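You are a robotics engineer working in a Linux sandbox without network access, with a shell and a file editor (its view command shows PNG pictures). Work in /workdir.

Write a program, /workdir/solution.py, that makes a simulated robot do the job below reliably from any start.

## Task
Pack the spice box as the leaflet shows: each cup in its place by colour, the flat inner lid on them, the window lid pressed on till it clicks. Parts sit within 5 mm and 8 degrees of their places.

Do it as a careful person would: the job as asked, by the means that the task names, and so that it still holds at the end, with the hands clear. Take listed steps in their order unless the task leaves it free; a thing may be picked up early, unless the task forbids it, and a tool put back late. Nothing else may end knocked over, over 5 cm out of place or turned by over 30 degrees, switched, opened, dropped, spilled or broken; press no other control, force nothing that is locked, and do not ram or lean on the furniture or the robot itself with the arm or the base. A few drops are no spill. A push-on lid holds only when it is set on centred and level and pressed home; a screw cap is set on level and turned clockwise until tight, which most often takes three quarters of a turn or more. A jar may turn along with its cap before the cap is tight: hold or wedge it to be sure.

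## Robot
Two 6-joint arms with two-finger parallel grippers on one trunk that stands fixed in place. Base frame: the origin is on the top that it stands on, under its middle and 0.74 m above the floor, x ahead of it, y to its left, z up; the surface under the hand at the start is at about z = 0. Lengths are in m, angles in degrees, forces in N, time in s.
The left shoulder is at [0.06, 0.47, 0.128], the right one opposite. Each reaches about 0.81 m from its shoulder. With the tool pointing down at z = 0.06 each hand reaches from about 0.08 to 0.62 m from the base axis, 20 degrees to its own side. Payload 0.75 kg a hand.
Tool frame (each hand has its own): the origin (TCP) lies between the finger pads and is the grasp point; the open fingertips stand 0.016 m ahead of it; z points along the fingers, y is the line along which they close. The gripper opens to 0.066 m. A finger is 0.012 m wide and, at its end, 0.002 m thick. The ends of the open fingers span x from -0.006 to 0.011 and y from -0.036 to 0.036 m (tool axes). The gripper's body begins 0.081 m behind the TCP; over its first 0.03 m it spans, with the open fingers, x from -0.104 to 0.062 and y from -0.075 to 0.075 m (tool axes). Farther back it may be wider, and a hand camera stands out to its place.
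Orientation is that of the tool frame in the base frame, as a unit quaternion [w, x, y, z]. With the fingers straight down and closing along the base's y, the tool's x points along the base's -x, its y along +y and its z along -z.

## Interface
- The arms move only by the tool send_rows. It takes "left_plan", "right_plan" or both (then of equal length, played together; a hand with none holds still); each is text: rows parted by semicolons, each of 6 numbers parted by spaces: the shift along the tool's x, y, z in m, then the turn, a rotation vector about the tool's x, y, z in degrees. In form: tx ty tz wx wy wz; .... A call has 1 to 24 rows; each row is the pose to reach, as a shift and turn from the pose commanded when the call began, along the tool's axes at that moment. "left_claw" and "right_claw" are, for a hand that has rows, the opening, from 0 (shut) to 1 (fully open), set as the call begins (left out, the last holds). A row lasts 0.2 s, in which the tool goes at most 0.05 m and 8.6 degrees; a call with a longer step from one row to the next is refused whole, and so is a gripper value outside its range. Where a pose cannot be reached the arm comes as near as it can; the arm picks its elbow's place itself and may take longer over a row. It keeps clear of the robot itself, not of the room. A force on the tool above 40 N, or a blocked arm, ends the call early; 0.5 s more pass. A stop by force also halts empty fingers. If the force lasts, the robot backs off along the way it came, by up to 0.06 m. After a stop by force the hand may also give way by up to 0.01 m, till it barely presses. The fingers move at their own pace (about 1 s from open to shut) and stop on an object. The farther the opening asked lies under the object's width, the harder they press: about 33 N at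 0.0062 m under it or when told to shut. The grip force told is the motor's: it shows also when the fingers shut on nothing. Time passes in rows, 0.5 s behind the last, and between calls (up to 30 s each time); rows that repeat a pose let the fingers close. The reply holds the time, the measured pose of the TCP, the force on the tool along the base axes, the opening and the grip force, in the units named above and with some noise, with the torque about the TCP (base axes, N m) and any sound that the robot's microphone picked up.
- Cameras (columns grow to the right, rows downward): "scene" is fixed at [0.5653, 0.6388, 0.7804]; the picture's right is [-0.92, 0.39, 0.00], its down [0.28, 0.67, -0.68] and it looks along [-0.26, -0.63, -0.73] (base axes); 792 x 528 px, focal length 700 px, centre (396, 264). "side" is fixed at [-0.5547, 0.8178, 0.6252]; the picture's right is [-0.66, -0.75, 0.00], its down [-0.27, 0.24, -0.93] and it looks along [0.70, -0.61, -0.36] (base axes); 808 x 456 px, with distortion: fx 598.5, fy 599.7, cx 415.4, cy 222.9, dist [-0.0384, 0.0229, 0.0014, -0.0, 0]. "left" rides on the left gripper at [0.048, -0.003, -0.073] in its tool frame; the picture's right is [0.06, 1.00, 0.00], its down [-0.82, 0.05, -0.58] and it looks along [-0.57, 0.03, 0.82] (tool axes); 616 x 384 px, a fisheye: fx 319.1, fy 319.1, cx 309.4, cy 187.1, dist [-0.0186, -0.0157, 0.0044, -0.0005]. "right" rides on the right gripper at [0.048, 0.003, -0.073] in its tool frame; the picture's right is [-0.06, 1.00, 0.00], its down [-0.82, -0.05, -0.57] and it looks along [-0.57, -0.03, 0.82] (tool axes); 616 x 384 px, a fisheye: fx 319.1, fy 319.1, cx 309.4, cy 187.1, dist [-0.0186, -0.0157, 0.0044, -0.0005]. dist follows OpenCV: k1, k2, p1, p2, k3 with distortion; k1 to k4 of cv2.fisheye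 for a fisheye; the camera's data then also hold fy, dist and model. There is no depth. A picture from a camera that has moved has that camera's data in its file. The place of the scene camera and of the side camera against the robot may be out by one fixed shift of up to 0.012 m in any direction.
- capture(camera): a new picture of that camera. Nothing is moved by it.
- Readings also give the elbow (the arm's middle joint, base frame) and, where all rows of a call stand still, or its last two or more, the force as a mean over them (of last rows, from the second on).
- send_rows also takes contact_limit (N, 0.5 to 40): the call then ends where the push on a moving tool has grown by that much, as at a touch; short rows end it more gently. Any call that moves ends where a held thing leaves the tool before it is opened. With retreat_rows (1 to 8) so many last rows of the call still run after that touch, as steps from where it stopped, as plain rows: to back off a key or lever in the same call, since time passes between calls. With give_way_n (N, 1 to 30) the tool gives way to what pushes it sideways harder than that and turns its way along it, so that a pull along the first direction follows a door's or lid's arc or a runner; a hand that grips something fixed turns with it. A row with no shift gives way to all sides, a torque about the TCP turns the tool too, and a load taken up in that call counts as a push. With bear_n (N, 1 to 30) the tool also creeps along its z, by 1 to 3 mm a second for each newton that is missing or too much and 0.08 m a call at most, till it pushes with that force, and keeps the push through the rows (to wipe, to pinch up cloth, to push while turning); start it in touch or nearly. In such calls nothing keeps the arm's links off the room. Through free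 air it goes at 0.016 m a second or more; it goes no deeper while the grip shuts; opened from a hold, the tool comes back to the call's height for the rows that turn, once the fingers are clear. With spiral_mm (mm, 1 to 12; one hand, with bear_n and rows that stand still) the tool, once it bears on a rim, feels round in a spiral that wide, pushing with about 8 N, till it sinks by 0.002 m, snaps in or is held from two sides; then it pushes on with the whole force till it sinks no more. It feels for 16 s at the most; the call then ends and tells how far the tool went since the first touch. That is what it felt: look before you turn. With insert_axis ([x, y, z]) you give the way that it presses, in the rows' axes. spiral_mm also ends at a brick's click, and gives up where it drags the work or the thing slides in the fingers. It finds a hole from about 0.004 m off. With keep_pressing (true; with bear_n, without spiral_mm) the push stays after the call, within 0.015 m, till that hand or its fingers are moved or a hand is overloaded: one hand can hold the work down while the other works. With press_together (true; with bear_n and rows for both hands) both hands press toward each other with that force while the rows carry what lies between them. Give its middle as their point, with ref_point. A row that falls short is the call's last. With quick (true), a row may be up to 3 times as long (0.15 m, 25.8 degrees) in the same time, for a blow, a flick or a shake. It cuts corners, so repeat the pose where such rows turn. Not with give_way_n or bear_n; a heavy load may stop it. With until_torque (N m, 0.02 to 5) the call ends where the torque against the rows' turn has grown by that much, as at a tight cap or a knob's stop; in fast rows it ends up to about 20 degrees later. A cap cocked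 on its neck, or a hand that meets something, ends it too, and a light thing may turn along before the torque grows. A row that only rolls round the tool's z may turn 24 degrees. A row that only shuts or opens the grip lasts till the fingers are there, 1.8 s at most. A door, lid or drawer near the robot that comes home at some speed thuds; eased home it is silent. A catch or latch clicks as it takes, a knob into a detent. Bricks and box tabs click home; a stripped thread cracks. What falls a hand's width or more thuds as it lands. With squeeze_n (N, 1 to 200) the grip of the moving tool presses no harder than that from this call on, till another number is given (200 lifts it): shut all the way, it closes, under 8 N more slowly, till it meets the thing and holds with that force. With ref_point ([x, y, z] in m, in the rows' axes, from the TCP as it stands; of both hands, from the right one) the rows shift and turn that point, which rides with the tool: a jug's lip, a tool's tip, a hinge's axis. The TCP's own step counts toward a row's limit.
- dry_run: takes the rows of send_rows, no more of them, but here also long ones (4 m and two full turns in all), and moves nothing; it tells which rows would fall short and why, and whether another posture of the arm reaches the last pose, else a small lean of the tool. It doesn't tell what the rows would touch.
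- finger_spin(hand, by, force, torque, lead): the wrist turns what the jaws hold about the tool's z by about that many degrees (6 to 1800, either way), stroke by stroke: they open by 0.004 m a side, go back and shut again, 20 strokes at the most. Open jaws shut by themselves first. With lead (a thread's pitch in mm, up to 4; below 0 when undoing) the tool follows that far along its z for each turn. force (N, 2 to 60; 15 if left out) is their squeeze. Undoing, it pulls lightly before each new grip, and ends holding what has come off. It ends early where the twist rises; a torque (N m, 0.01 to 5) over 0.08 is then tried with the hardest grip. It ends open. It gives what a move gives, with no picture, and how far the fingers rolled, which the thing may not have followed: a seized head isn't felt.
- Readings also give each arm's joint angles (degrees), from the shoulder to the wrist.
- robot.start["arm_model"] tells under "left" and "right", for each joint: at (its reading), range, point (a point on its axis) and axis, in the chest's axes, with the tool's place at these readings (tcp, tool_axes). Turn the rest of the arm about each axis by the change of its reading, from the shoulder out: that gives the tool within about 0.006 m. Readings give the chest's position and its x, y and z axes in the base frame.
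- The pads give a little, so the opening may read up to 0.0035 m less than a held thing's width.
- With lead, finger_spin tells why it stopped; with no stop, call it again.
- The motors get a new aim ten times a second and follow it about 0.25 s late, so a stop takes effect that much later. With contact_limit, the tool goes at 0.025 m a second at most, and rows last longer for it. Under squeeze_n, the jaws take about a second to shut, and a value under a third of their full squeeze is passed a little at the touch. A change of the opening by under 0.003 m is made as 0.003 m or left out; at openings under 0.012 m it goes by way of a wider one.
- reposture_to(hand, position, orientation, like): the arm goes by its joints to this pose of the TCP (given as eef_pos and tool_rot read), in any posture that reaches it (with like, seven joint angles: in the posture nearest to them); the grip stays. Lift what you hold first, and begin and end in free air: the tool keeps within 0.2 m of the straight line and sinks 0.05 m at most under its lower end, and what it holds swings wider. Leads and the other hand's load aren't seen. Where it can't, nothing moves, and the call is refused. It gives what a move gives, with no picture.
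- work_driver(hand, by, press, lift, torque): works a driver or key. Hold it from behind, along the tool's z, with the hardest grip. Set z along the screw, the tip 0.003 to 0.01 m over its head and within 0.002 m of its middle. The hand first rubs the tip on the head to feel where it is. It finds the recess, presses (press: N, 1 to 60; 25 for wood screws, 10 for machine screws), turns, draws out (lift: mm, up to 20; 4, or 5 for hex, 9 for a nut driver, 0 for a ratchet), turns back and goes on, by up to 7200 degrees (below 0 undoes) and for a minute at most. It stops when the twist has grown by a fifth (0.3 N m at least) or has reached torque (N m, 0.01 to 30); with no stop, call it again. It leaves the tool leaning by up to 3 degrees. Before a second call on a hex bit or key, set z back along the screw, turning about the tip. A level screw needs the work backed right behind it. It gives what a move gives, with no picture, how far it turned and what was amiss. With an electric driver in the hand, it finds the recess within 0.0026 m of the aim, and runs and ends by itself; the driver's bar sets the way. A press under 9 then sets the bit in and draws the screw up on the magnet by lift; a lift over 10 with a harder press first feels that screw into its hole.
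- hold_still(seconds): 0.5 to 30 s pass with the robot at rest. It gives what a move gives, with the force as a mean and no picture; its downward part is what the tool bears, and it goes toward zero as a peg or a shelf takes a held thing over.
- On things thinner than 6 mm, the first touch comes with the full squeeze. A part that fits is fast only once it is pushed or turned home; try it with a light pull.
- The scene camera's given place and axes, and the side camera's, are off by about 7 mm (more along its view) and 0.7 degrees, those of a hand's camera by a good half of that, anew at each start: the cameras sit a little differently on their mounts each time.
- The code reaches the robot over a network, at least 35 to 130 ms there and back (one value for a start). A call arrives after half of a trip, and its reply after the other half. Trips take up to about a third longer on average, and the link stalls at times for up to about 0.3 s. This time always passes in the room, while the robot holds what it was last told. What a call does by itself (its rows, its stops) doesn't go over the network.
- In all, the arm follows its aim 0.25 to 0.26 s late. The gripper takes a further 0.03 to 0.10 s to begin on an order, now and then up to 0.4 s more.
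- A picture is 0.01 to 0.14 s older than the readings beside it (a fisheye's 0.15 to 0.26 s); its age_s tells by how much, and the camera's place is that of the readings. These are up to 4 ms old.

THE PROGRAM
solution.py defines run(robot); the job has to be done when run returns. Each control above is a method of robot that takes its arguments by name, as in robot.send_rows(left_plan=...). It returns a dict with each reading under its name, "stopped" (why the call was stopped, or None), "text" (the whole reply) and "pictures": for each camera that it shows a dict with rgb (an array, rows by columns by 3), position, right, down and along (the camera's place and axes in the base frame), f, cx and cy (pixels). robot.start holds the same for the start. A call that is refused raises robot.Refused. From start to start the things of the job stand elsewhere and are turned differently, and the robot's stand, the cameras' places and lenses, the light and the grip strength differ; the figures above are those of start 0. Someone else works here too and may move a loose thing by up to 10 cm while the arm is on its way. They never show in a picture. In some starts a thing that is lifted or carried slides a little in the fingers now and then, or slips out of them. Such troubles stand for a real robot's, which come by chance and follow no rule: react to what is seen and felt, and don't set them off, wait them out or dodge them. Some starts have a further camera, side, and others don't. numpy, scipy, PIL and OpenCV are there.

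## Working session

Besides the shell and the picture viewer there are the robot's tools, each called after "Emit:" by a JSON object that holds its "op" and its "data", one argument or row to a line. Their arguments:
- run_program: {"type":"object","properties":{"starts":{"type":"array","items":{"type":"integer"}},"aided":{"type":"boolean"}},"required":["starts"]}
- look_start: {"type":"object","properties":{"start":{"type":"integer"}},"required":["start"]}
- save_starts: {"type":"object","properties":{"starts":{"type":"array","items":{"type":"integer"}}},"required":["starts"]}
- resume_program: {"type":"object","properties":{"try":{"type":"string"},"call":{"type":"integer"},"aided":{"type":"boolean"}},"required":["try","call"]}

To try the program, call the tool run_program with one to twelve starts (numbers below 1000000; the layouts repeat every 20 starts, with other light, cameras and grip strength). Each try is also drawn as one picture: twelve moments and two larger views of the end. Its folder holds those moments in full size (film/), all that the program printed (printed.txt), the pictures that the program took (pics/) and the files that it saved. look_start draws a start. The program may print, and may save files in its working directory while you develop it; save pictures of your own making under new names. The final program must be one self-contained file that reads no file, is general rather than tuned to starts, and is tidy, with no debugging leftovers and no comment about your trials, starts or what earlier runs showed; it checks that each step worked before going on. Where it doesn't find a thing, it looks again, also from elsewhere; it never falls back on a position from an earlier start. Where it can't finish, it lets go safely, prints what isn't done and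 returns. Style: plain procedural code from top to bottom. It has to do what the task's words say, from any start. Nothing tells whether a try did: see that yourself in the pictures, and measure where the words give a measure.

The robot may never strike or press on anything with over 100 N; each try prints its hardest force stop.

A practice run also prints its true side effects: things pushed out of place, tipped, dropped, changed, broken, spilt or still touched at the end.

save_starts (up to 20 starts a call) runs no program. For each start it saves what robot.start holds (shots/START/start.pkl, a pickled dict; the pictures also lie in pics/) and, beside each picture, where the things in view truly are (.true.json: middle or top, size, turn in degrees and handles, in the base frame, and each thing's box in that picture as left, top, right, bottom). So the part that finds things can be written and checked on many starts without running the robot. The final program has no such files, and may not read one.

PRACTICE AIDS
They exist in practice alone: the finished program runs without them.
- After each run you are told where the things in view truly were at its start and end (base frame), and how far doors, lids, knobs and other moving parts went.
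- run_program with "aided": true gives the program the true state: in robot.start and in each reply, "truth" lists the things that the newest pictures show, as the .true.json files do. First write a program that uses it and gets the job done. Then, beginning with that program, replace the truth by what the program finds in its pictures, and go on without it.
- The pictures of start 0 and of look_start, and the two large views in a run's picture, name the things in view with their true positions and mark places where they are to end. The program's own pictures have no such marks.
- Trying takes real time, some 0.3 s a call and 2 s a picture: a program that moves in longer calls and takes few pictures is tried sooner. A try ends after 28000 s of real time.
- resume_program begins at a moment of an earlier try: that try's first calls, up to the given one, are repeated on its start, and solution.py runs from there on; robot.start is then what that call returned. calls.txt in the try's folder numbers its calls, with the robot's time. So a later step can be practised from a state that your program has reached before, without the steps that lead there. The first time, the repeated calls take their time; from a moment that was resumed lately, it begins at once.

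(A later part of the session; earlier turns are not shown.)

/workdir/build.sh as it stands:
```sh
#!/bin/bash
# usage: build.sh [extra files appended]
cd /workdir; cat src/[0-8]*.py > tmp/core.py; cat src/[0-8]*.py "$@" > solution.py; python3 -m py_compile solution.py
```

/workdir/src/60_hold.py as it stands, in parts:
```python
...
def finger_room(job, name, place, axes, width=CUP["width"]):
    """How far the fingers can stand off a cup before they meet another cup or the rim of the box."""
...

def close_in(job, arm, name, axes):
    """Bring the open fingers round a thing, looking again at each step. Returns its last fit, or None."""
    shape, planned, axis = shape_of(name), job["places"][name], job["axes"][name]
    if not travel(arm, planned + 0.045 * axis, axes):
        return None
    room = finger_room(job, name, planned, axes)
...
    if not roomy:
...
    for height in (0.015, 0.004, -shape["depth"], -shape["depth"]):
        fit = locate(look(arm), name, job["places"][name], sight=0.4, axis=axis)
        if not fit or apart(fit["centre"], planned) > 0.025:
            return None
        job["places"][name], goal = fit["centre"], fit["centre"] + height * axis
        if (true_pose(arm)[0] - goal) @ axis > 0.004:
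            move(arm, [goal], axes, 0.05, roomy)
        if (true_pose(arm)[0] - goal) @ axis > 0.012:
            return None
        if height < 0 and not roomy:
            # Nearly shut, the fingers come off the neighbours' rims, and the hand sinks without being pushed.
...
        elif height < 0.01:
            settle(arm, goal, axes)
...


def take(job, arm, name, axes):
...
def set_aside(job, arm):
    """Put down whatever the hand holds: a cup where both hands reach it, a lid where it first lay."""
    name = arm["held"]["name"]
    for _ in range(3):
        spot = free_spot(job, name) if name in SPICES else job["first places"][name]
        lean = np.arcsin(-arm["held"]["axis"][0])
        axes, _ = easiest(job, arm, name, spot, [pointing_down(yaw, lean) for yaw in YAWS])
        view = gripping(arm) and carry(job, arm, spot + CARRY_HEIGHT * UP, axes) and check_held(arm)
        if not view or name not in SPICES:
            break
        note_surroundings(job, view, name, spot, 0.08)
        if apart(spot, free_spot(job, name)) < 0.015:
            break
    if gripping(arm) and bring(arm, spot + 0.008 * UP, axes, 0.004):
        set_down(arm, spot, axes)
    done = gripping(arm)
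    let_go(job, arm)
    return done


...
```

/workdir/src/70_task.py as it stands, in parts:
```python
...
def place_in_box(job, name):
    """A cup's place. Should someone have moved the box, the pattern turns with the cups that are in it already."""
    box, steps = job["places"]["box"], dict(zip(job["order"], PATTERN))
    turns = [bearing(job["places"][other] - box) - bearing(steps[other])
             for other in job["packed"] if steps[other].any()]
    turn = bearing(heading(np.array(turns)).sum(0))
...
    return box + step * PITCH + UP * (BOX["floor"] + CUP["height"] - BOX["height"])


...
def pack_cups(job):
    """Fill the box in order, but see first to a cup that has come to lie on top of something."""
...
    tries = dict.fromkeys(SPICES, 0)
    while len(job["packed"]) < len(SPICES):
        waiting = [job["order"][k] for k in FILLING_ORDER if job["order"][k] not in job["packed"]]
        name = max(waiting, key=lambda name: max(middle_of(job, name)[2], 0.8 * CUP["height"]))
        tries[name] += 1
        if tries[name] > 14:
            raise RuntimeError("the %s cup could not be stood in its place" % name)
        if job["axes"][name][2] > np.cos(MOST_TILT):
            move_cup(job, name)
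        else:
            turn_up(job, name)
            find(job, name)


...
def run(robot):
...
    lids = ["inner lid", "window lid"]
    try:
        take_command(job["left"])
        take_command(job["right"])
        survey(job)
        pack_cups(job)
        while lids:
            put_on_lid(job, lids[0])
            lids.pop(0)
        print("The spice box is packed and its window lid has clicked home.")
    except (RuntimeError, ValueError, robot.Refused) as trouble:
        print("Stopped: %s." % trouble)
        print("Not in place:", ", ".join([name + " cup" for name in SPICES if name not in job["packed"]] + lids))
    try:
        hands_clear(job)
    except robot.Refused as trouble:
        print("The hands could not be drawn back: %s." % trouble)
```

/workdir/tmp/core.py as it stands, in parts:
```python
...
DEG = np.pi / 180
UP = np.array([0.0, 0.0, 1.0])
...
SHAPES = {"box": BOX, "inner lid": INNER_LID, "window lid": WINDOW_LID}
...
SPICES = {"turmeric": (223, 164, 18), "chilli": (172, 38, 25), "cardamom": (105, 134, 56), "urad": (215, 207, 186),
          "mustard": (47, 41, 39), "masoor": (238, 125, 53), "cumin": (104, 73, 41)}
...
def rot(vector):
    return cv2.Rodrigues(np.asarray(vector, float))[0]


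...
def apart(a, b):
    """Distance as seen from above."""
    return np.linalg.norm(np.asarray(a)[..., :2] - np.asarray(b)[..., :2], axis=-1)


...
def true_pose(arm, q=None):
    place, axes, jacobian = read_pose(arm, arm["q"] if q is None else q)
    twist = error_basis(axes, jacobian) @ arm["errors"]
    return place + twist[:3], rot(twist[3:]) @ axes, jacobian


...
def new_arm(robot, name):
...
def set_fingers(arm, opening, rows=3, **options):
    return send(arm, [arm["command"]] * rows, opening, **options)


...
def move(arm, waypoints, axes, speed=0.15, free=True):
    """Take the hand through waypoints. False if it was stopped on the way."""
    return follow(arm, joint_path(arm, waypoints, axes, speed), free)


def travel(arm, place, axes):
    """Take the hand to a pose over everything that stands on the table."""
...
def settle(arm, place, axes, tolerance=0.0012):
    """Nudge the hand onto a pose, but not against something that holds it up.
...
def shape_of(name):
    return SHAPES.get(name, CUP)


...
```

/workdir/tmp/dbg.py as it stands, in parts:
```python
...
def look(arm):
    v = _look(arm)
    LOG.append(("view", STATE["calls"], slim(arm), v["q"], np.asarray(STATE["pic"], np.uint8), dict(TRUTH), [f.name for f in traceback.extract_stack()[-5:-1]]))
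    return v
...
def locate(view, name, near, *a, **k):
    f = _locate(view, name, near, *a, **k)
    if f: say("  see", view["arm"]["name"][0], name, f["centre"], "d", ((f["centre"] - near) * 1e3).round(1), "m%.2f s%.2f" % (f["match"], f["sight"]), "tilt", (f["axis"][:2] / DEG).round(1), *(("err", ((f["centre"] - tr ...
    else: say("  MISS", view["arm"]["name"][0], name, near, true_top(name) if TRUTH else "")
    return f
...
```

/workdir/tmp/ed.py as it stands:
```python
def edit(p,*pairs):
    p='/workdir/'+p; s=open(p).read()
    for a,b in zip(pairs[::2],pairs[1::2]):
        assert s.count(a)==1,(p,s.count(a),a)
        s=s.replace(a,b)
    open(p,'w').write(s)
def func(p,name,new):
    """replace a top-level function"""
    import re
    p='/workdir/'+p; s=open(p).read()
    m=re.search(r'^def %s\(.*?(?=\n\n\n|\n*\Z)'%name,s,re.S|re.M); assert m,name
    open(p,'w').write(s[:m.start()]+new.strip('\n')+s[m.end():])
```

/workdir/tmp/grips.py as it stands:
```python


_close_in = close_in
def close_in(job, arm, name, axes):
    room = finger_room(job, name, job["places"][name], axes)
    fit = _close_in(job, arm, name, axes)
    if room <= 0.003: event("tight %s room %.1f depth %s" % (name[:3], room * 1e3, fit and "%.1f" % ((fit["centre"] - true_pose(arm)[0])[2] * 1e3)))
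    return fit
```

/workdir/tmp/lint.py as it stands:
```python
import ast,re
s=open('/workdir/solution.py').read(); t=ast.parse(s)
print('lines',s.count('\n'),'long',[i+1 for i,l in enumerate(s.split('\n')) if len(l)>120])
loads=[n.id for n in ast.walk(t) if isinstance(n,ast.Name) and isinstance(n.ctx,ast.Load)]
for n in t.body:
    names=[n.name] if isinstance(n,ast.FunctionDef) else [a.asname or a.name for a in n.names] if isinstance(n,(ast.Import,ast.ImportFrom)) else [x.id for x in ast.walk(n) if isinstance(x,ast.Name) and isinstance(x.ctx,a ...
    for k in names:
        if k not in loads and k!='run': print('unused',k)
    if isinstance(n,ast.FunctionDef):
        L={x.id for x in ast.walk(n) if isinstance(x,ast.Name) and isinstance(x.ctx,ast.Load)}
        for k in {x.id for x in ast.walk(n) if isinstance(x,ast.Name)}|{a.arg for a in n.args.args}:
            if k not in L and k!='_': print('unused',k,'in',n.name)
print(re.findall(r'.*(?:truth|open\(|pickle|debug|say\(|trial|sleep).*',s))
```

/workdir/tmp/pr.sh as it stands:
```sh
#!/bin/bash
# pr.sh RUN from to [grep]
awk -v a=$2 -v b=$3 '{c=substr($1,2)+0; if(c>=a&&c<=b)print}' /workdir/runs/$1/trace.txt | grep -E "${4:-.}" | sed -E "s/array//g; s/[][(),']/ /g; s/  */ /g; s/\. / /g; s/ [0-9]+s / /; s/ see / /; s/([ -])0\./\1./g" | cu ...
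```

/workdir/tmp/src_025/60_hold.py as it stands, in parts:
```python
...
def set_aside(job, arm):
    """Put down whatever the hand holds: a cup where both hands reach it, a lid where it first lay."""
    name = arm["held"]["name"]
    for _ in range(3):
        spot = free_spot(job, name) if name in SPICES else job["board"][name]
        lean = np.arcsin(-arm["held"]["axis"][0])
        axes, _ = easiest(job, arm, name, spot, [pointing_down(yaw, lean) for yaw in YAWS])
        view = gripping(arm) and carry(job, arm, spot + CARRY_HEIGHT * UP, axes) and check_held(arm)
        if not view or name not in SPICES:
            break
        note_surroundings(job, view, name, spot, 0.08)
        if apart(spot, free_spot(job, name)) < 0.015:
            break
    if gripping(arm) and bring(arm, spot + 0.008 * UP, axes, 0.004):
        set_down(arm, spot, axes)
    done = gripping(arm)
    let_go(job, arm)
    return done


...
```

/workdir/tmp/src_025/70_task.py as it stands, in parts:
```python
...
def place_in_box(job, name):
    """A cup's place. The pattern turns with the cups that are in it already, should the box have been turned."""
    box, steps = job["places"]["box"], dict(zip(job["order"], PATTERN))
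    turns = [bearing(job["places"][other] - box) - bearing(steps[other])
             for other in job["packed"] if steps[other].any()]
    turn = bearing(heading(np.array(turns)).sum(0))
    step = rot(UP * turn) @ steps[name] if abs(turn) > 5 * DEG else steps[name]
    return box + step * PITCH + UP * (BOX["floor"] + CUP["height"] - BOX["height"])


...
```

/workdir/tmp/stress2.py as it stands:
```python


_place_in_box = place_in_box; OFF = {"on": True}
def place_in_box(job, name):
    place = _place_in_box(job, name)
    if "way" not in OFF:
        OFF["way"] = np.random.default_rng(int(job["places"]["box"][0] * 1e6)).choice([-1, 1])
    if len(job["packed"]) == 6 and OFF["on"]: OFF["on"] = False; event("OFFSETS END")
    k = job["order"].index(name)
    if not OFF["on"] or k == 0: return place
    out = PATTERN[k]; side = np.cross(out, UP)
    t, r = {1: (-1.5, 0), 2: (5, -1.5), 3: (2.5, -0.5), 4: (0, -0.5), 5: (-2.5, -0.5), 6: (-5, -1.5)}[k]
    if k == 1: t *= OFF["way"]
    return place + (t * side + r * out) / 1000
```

View /workdir/tmp/l.png

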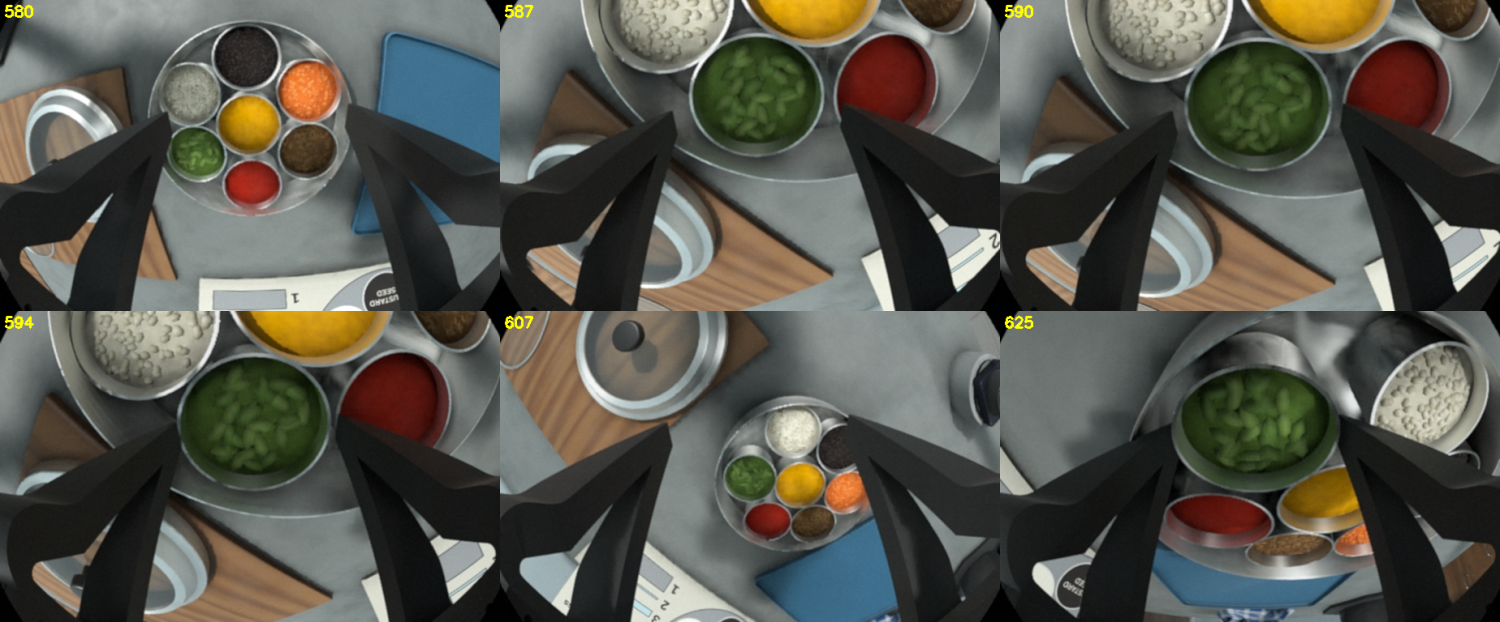

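```bash
cd /workdir/tmp; python3 - <<'E'
from ed import *
func('src/60_hold.py','close_in','''
def close_in(job, arm, name, axes):
    """Bring the open fingers round a thing, looking again at each step. Returns its last fit, or None."""
    shape, planned, axis = shape_of(name), job["places"][name], job["axes"][name]
    if not travel(arm, planned + 0.045 * axis, axes):
        return None
    room = finger_room(job, name, planned, axes)
    roomy = room > 0.003
    if not roomy:
        set_fingers(arm, shape["width"] + 0.004 + np.clip(room, 0.0, 0.002), 1)
    for height in (0.015, 0.004, -shape["depth"], -shape["depth"]):
        fit = locate(look(arm), name, job["places"][name], sight=0.4, axis=axis)
        if not fit or apart(fit["centre"], planned) > 0.025:
            return None
        job["places"][name], goal = fit["centre"], fit["centre"] + height * axis
        if (true_pose(arm)[0] - goal) @ axis > 0.004:
            move(arm, [goal], axes, 0.05, roomy)
        if (true_pose(arm)[0] - goal) @ axis > 0.012:
            return None
        if height < 0 and not roomy:
            # Nearly shut, the fingers come off the neighbours' rims, and the hand sinks without being pushed.
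            set_fingers(arm, shape["width"] + 0.001)
        elif height < 0.01:
            settle(arm, goal, axes)
    return fit if roomy or (true_pose(arm)[0] - goal) @ axis < 0.005 else None
''')
edit('src/60_hold.py','job["board"][name]','job["first places"][name]')
edit('src/70_task.py',
'''The pattern turns with the cups that are in it already, should the box have been turned.''',
'''Should someone have moved the box, the pattern turns with the cups that are in it already.''',
'''    step = rot(UP * turn) @ steps[name] if abs(turn) > 5 * DEG else steps[name]
''','''    turned = abs(turn) > 5 * DEG and apart(box, job["first places"]["box"]) > 0.02
    step = rot(UP * turn) @ steps[name] if turned else steps[name]
''',
'job["board"][name]','job["first places"][name]',
'''    job = {"left": new_arm(robot, "left"), "right": new_arm(robot, "right"),
           "places": {}, "axes": dict.fromkeys([*SPICES, *SHAPES], UP), "board": {}, "sightings": [], "packed": []}''',
'''    job = {"left": new_arm(robot, "left"), "right": new_arm(robot, "right"), "places": {}, "first places": {},
           "axes": dict.fromkeys([*SPICES, *SHAPES], UP), "sightings": [], "packed": []}''',
'''    tries = dict.fromkeys(SPICES, 0)
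''','''    job["first places"]["box"] = job["places"]["box"]
    tries = dict.fromkeys(SPICES, 0)
''')
edit('tmp/stress2.py','2: (4.2, -1.5), 3: (2, -0.5), 4: (0, -0.5), 5: (-2, -0.5), 6: (-4.2, -1.5)','2: (5, -1.5), 3: (2.5, -0.5), 4: (0, -0.5), 5: (-2.5, -0.5), 6: (-5, -1.5)')
E
cd ..; grep -n '"board"\|place_in_box' src/*.py | cut -c1-120; grep -n 'places"\]\["box"\] *[+-]=\|places\[name\] *[+-]=' src/*.py; ./build.sh; python3 tmp/lint.py; ./build.sh tmp/dbg.py tmp/grips.py tmp/stress2.py; cat tmp/score.py
```

```text
src/70_task.py:5:def place_in_box(job, name):
src/70_task.py:18:    place = place_in_box(job, name)
src/70_task.py:54:        floor = place_in_box(job, job["order"][0])
src/70_task.py:66:    job["packed"] = [name for name in standing if apart(job["places"][name], place_in_box(job, name))
src/70_task.py:76:    for height, aim in ((0.05, way_in), (0.041, way_in), (0.016, way_in), (0.005, place_in_box)):
src/70_task.py:86:    place = place_in_box(job, name)
src/70_task.py:92:    to_box = plan_grip(job, job["right"], name, place_in_box(job, name), 12 * DEG)
src/70_task.py:100:        to_box = to_box or plan_grip(job, job["right"], name, place_in_box(job, name))
lines 1436 long []
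[]
from off import *
import glob,os
order=['turmeric','chilli','cardamom','urad','mustard','masoor','cumin']
for d in sorted(glob.glob(f'/workdir/runs/{sys.argv[1]}_*')):
    L=pickle.load(open(d+'/log.pkl','rb')); V=[e for e in L if e[0]=='view']; v={'truth':V[-1][5]}
    if not v['truth']: continue
    b=ttop(v,'spice box'); P=np.array([ttop(v,n)-b for n in order]); e0=apart(P,PATTERN*.0585); a=min(np.arange(-30,30,.25)*DEG,key=lambda a:apart(P,PATTERN@rot(UP*a).T*.0585).max())
    F=max(np.linalg.norm(e[3][h+'_ft_force']) for e in L if e[0]=='send_rows' for h in('left','right'))
    print(os.path.basename(d),'cups',(apart(P,PATTERN@rot(UP*a).T*.0585)*1e3).round(0),'turn %.1f unturned %.1f'%(a/DEG,e0.max()*1e3),'z',(P[:,2].max()*1e3).round(),*[((ttop(v,n)-b)*1e3).round() for n in('inner lid','window lid')],'box moved %.0f'%(1e3*apart(b,ttop({'truth':V[4][5]},'spice box'))),'F %.0f'%F)
```

Emit:
{"op": "run_program", "data": {
  "starts": [810003,810006,810000,810004],
  "aided": true
}}

```text
start 810003: the program ran to its end; ended at 665 s after 729 calls; force stops 0; side effects: none; picture: runs/028_start810003/film.png
truly, at the start (base frame, m): spice box middle [0.283, -0.064, 0.024], turned 175.0 degrees; turmeric cup middle [0.248, 0.117, 0.022], turned 86.0 degrees; chilli powder cup middle [0.336, 0.253, 0.022], turned 86.0 degrees; cardamom cup middle [0.401, 0.105, 0.022], turned 86.0 degrees; urad dal cup middle [0.256, 0.212, 0.022], turned 86.0 degrees; mustard seed cup middle [0.416, 0.294, 0.022], turned 86.0 degrees; masoor dal cup middle [0.329, 0.158, 0.022], turned 86.0 degrees; cumin cup middle [0.263, 0.306, 0.022], turned 86.0 degrees; flat inner lid middle [0.443, -0.507, 0.016], turned 6.0 degrees; window lid middle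 [0.317, -0.289, 0.033], turned 90.0 degrees; spice cup tray middle [0.331, 0.206, 0.006], turned -94.0 degrees; spice box leaflet middle [0.618, 0.056, 0.133], turned -90.0 degrees; lid board middle [0.375, -0.365, 0.004], turned -90.0 degrees; blue napkin middle [0.342, 0.469, 0.014], its own corners [[0.364, 0.5, 0.001], [0.417, 0.448, 0.002], [0.39, 0.417, 0.009], [0.25, 0.551, 0.001]], 33% lying open
truly, at the end (base frame, m): spice box middle [0.285, -0.061, 0.024], turned 175.0 degrees; turmeric cup middle [0.286, -0.061, 0.021], turned 116.0 degrees; chilli powder cup middle [0.344, -0.06, 0.021], turned 53.0 degrees; cardamom cup middle [0.311, -0.114, 0.021], turned -15.0 degrees; urad dal cup middle [0.256, -0.112, 0.021], turned 99.0 degrees; mustard seed cup middle [0.226, -0.061, 0.021], turned 47.0 degrees; masoor dal cup middle [0.254, -0.011, 0.021], turned 8.0 degrees; cumin cup middle [0.315, -0.011, 0.021], turned 152.0 degrees; flat inner lid middle [0.285, -0.06, 0.047], turned 26.0 degrees; window lid middle [0.285, -0.061, 0.062], turned 98.0 degrees; spice cup tray middle [0.331, 0.206, 0.006], turned -94.0 degrees; lid board middle [0.375, -0.365, 0.004], turned -90.0 degrees; blue napkin middle [0.342, 0.469, 0.014], its own corners [[0.364, 0.5, 0.001], [0.417, 0.448, 0.002], [0.39, 0.417, 0.009], [0.25, 0.551, 0.001]], 33% lying open
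The spice box is packed and its window lid has clicked home.
504:OFFSETS END; 583:off cumin; 598:tight cum room -1.0 depth 7.5; 717:snap | cpu 41

start 810006: the program ran to its end; ended at 753 s after 831 calls; force stops 0; side effects: none; picture: runs/028_start810006/film.png
truly, at the start (base frame, m): spice box middle [0.39, -0.067, 0.024], turned 177.0 degrees; turmeric cup middle [0.287, 0.107, 0.022], turned 94.0 degrees; chilli powder cup middle [0.355, 0.254, 0.022], turned 94.0 degrees; cardamom cup middle [0.44, 0.116, 0.022], turned 94.0 degrees; urad dal cup middle [0.281, 0.202, 0.022], turned 94.0 degrees; mustard seed cup middle [0.428, 0.306, 0.022], turned 94.0 degrees; masoor dal cup middle [0.361, 0.159, 0.022], turned 94.0 degrees; cumin cup middle [0.275, 0.296, 0.022], turned 94.0 degrees; flat inner lid middle [0.455, -0.455, 0.016], turned 86.0 degrees; window lid middle [0.342, -0.288, 0.033], turned 86.0 degrees; spice cup tray middle [0.356, 0.206, 0.006], turned -86.0 degrees; lid board middle [0.395, -0.368, 0.004], turned -94.0 degrees; spice box leaflet middle [0.616, 0.07, 0.133], turned -89.0 degrees; blue napkin middle [0.342, 0.469, 0.014], its own corners [[0.364, 0.5, 0.001], [0.417, 0.448, 0.002], [0.39, 0.417, 0.009], [0.25, 0.551, 0.001]], 33% lying open
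truly, at the end (base frame, m): spice box middle [0.391, -0.065, 0.024], turned 178.0 degrees; turmeric cup middle [0.392, -0.064, 0.021], turned 130.0 degrees; chilli powder cup middle [0.45, -0.063, 0.021], turned 72.0 degrees; cardamom cup middle [0.421, -0.116, 0.021], turned 20.0 degrees; urad dal cup middle [0.359, -0.114, 0.021], turned 140.0 degrees; mustard seed cup middle [0.333, -0.066, 0.021], turned 62.0 degrees; masoor dal cup middle [0.362, -0.014, 0.021], turned 16.0 degrees; cumin cup middle [0.418, -0.013, 0.021], turned 151.0 degrees; flat inner lid middle [0.392, -0.065, 0.047], turned 102.0 degrees; window lid middle [0.391, -0.065, 0.062], turned 92.0 degrees; spice cup tray middle [0.356, 0.206, 0.006], turned -86.0 degrees; lid board middle [0.395, -0.368, 0.004], turned -94.0 degrees; blue napkin middle [0.342, 0.469, 0.014], its own corners [[0.364, 0.5, 0.001], [0.417, 0.448, 0.002], [0.39, 0.417, 0.009], [0.25, 0.551, 0.001]], 33% lying open
The spice box is packed and its window lid has clicked home.
238:!take cum r; 518:off urad; 533:tight ura room -1.8 depth 7.2; 565:off cardamom; 580:tight car room 1.3 depth 9.1; 611:OFFSETS END; 687:off cardamom; 704:tight car room 1.9 depth 7.8; 819:snap | cpu 47

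start 810000: the program ran to its end; ended at 709 s after 727 calls; force stops 0; side effects: none; picture: runs/028_start810000/film.png
truly, at the start (base frame, m): spice box middle [0.348, -0.064, 0.024], turned -91.0 degrees; turmeric cup middle [0.27, 0.101, 0.022], turned 89.0 degrees; chilli powder cup middle [0.35, 0.242, 0.022], turned 89.0 degrees; cardamom cup middle [0.423, 0.098, 0.022], turned 89.0 degrees; urad dal cup middle [0.272, 0.196, 0.022], turned 89.0 degrees; mustard seed cup middle [0.427, 0.288, 0.022], turned 89.0 degrees; masoor dal cup middle [0.348, 0.146, 0.022], turned 89.0 degrees; cumin cup middle [0.27, 0.309, 0.022], turned -167.0 degrees; flat inner lid middle [0.498, -0.465, 0.016], turned 94.0 degrees; window lid middle [0.364, -0.314, 0.033], turned 94.0 degrees; spice cup tray middle [0.347, 0.194, 0.006], turned -91.0 degrees; spice box leaflet middle [0.615, 0.075, 0.133], turned -92.0 degrees; lid board middle [0.427, -0.386, 0.004], turned -86.0 degrees; blue napkin middle [0.342, 0.469, 0.014], its own corners [[0.364, 0.5, 0.001], [0.417, 0.448, 0.002], [0.39, 0.417, 0.009], [0.25, 0.551, 0.001]], 33% lying open
truly, at the end (base frame, m): spice box middle [0.351, -0.063, 0.024], turned -91.0 degrees; turmeric cup middle [0.351, -0.063, 0.021], turned 123.0 degrees; chilli powder cup middle [0.409, -0.061, 0.021], turned 68.0 degrees; cardamom cup middle [0.378, -0.115, 0.021], turned -5.0 degrees; urad dal cup middle [0.321, -0.114, 0.021], turned 105.0 degrees; mustard seed cup middle [0.291, -0.063, 0.021], turned 54.0 degrees; masoor dal cup middle [0.321, -0.012, 0.021], turned 11.0 degrees; cumin cup middle [0.376, -0.01, 0.021], turned -123.0 degrees; flat inner lid middle [0.35, -0.062, 0.047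], turned 109.0 degrees; window lid middle [0.351, -0.063, 0.062], turned 101.0 degrees; spice cup tray middle [0.347, 0.194, 0.006], turned -91.0 degrees; blue napkin middle [0.342, 0.469, 0.014], its own corners [[0.364, 0.5, 0.001], [0.417, 0.448, 0.002], [0.39, 0.417, 0.009], [0.25, 0.551, 0.001]], 33% lying open; lid board middle [0.427, -0.386, 0.004], turned -86.0 degrees
The spice box is packed and its window lid has clicked home.
500:OFFSETS END; 577:off chilli; 715:snap | cpu 44

start 810004: the program ran to its end; ended at 791 s after 854 calls; force stops 0; side effects: none; picture: runs/028_start810004/film.png
truly, at the start (base frame, m): spice box middle [0.275, -0.02, 0.024], turned -90.0 degrees; turmeric cup middle [0.223, 0.145, 0.022], turned 90.0 degrees; chilli powder cup middle [0.3, 0.274, 0.022], turned 90.0 degrees; cardamom cup middle [0.376, 0.146, 0.022], turned 90.0 degrees; urad dal cup middle [0.222, 0.24, 0.022], turned 90.0 degrees; mustard seed cup middle [0.352, 0.354, 0.022], turned -18.0 degrees; masoor dal cup middle [0.3, 0.192, 0.022], turned 90.0 degrees; cumin cup middle [0.222, 0.335, 0.022], turned 90.0 degrees; flat inner lid middle [0.421, -0.451, 0.016], turned 96.0 degrees; window lid middle [0.282, -0.244, 0.033], turned 91.0 degrees; spice cup tray middle [0.297, 0.241, 0.006], turned -90.0 degrees; lid board middle [0.342, -0.319, 0.004], turned -89.0 degrees; spice box leaflet middle [0.57, 0.098, 0.133], turned -90.0 degrees; folded red t-shirt middle [0.112, -0.669, 0.031], turned -89.0 degrees; folded teal t-shirt middle [0.115, -0.665, 0.01], turned -91.0 degrees; blue napkin middle [0.293, 0.519, 0.014], its own corners [[0.314, 0.549, 0.001], [0.368, 0.497, 0.002], [0.34, 0.467, 0.009], [0.201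, 0.601, 0.001]], 33% lying open
truly, at the end (base frame, m): spice box middle [0.276, -0.019, 0.024], turned -90.0 degrees; turmeric cup middle [0.276, -0.018, 0.021], turned 0.0 degrees; chilli powder cup middle [0.335, -0.019, 0.021], turned 52.0 degrees; cardamom cup middle [0.306, -0.069, 0.021], turned 174.0 degrees; urad dal cup middle [0.247, -0.07, 0.021], turned 114.0 degrees; mustard seed cup middle [0.217, -0.018, 0.021], turned -60.0 degrees; masoor dal cup middle [0.245, 0.032, 0.021], turned 14.0 degrees; cumin cup middle [0.305, 0.032, 0.021], turned 90.0 degrees; flat inner lid middle [0.277, -0.019, 0.047], turned 117.0 degrees; window lid middle [0.276, -0.019, 0.062], turned 98.0 degrees; spice cup tray middle [0.297, 0.241, 0.006], turned -90.0 degrees; lid board middle [0.342, -0.319, 0.004], turned -89.0 degrees; blue napkin middle [0.293, 0.519, 0.014], its own corners [[0.314, 0.549, 0.001], [0.368, 0.497, 0.002], [0.34, 0.467, 0.009], [0.201, 0.601, 0.001]], 33% lying open; spice box leaflet middle [0.57, 0.098, 0.133], turned -90.0 degrees
The spice box is packed and its window lid has clicked home.
200:!take cum l; 517:OFFSETS END; 593:off cardamom,cumin; 609:tight car room -0.4 depth None; 612:!take car r; 635:tight car room -3.7 depth None; 638:!take car r; 660:tight car room 0.0 depth 8.1; 692:off cumin; 709:tight cum room 1.1 depth 7.4; 842:snap | cpu 49
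```

```bash
cd /workdir; (cd tmp; python3 score.py 028); tmp/pr.sh 028_start810004 590 745 "PACKED" 260; ./build.sh; python3 tmp/lint.py; grep -nE "truth|pickle|open\(|say\(|event\(" solution.py
```

```text
028_start810000 cups [0. 1. 4. 2. 2. 1. 4.] turn 1.0 unturned 4.9 z -9.0 [-1.  1.  8.] [ 0.  0. 38.] box moved 3 F 25
028_start810003 cups [1. 2. 3. 1. 1. 3. 0.] turn -1.0 unturned 4.0 z -9.0 [0. 1. 8.] [ 0.  0. 38.] box moved 4 F 23
028_start810004 cups [1. 1. 1. 0. 2. 1. 0.] turn 0.5 unturned 1.8 z -9.0 [1. 0. 8.] [ 0.  0. 38.] box moved 1 F 24
028_start810006 cups [1. 2. 1. 3. 1. 0. 3.] turn -0.2 unturned 3.2 z -9.0 [1. 0. 8.] [ 0.  0. 38.] box moved 2 F 23
 593 PACKED chi True .6 -1.8 -.1 mas True -.4 .7 -1.4 tur True -.3 -0 -.6 mus True -1 .5 -2.1 car False -5.3 -1.4 0 cum False -4.3 2.5 .8 ura True -.9 -.9 -3.3 
 692 PACKED chi True 1 .9 -.1 mas True -.4 .7 -1 tur True .2 .9 -.3 car True 1 -.2 .1 mus True -.9 .5 -2 cum False -4 2.6 .4 ura True .1 -1.4 -2.5 
 738 PACKED chi True .7 -.6 .2 mas True -1.7 -.1 -1.3 tur True .3 .9 -.6 mus True -.9 .5 -2.1 car True .9 -.2 .3 cum True -.2 -.1 1.2 ura True .2 -1.6 -2.9 
lines 1436 long []
[]
```

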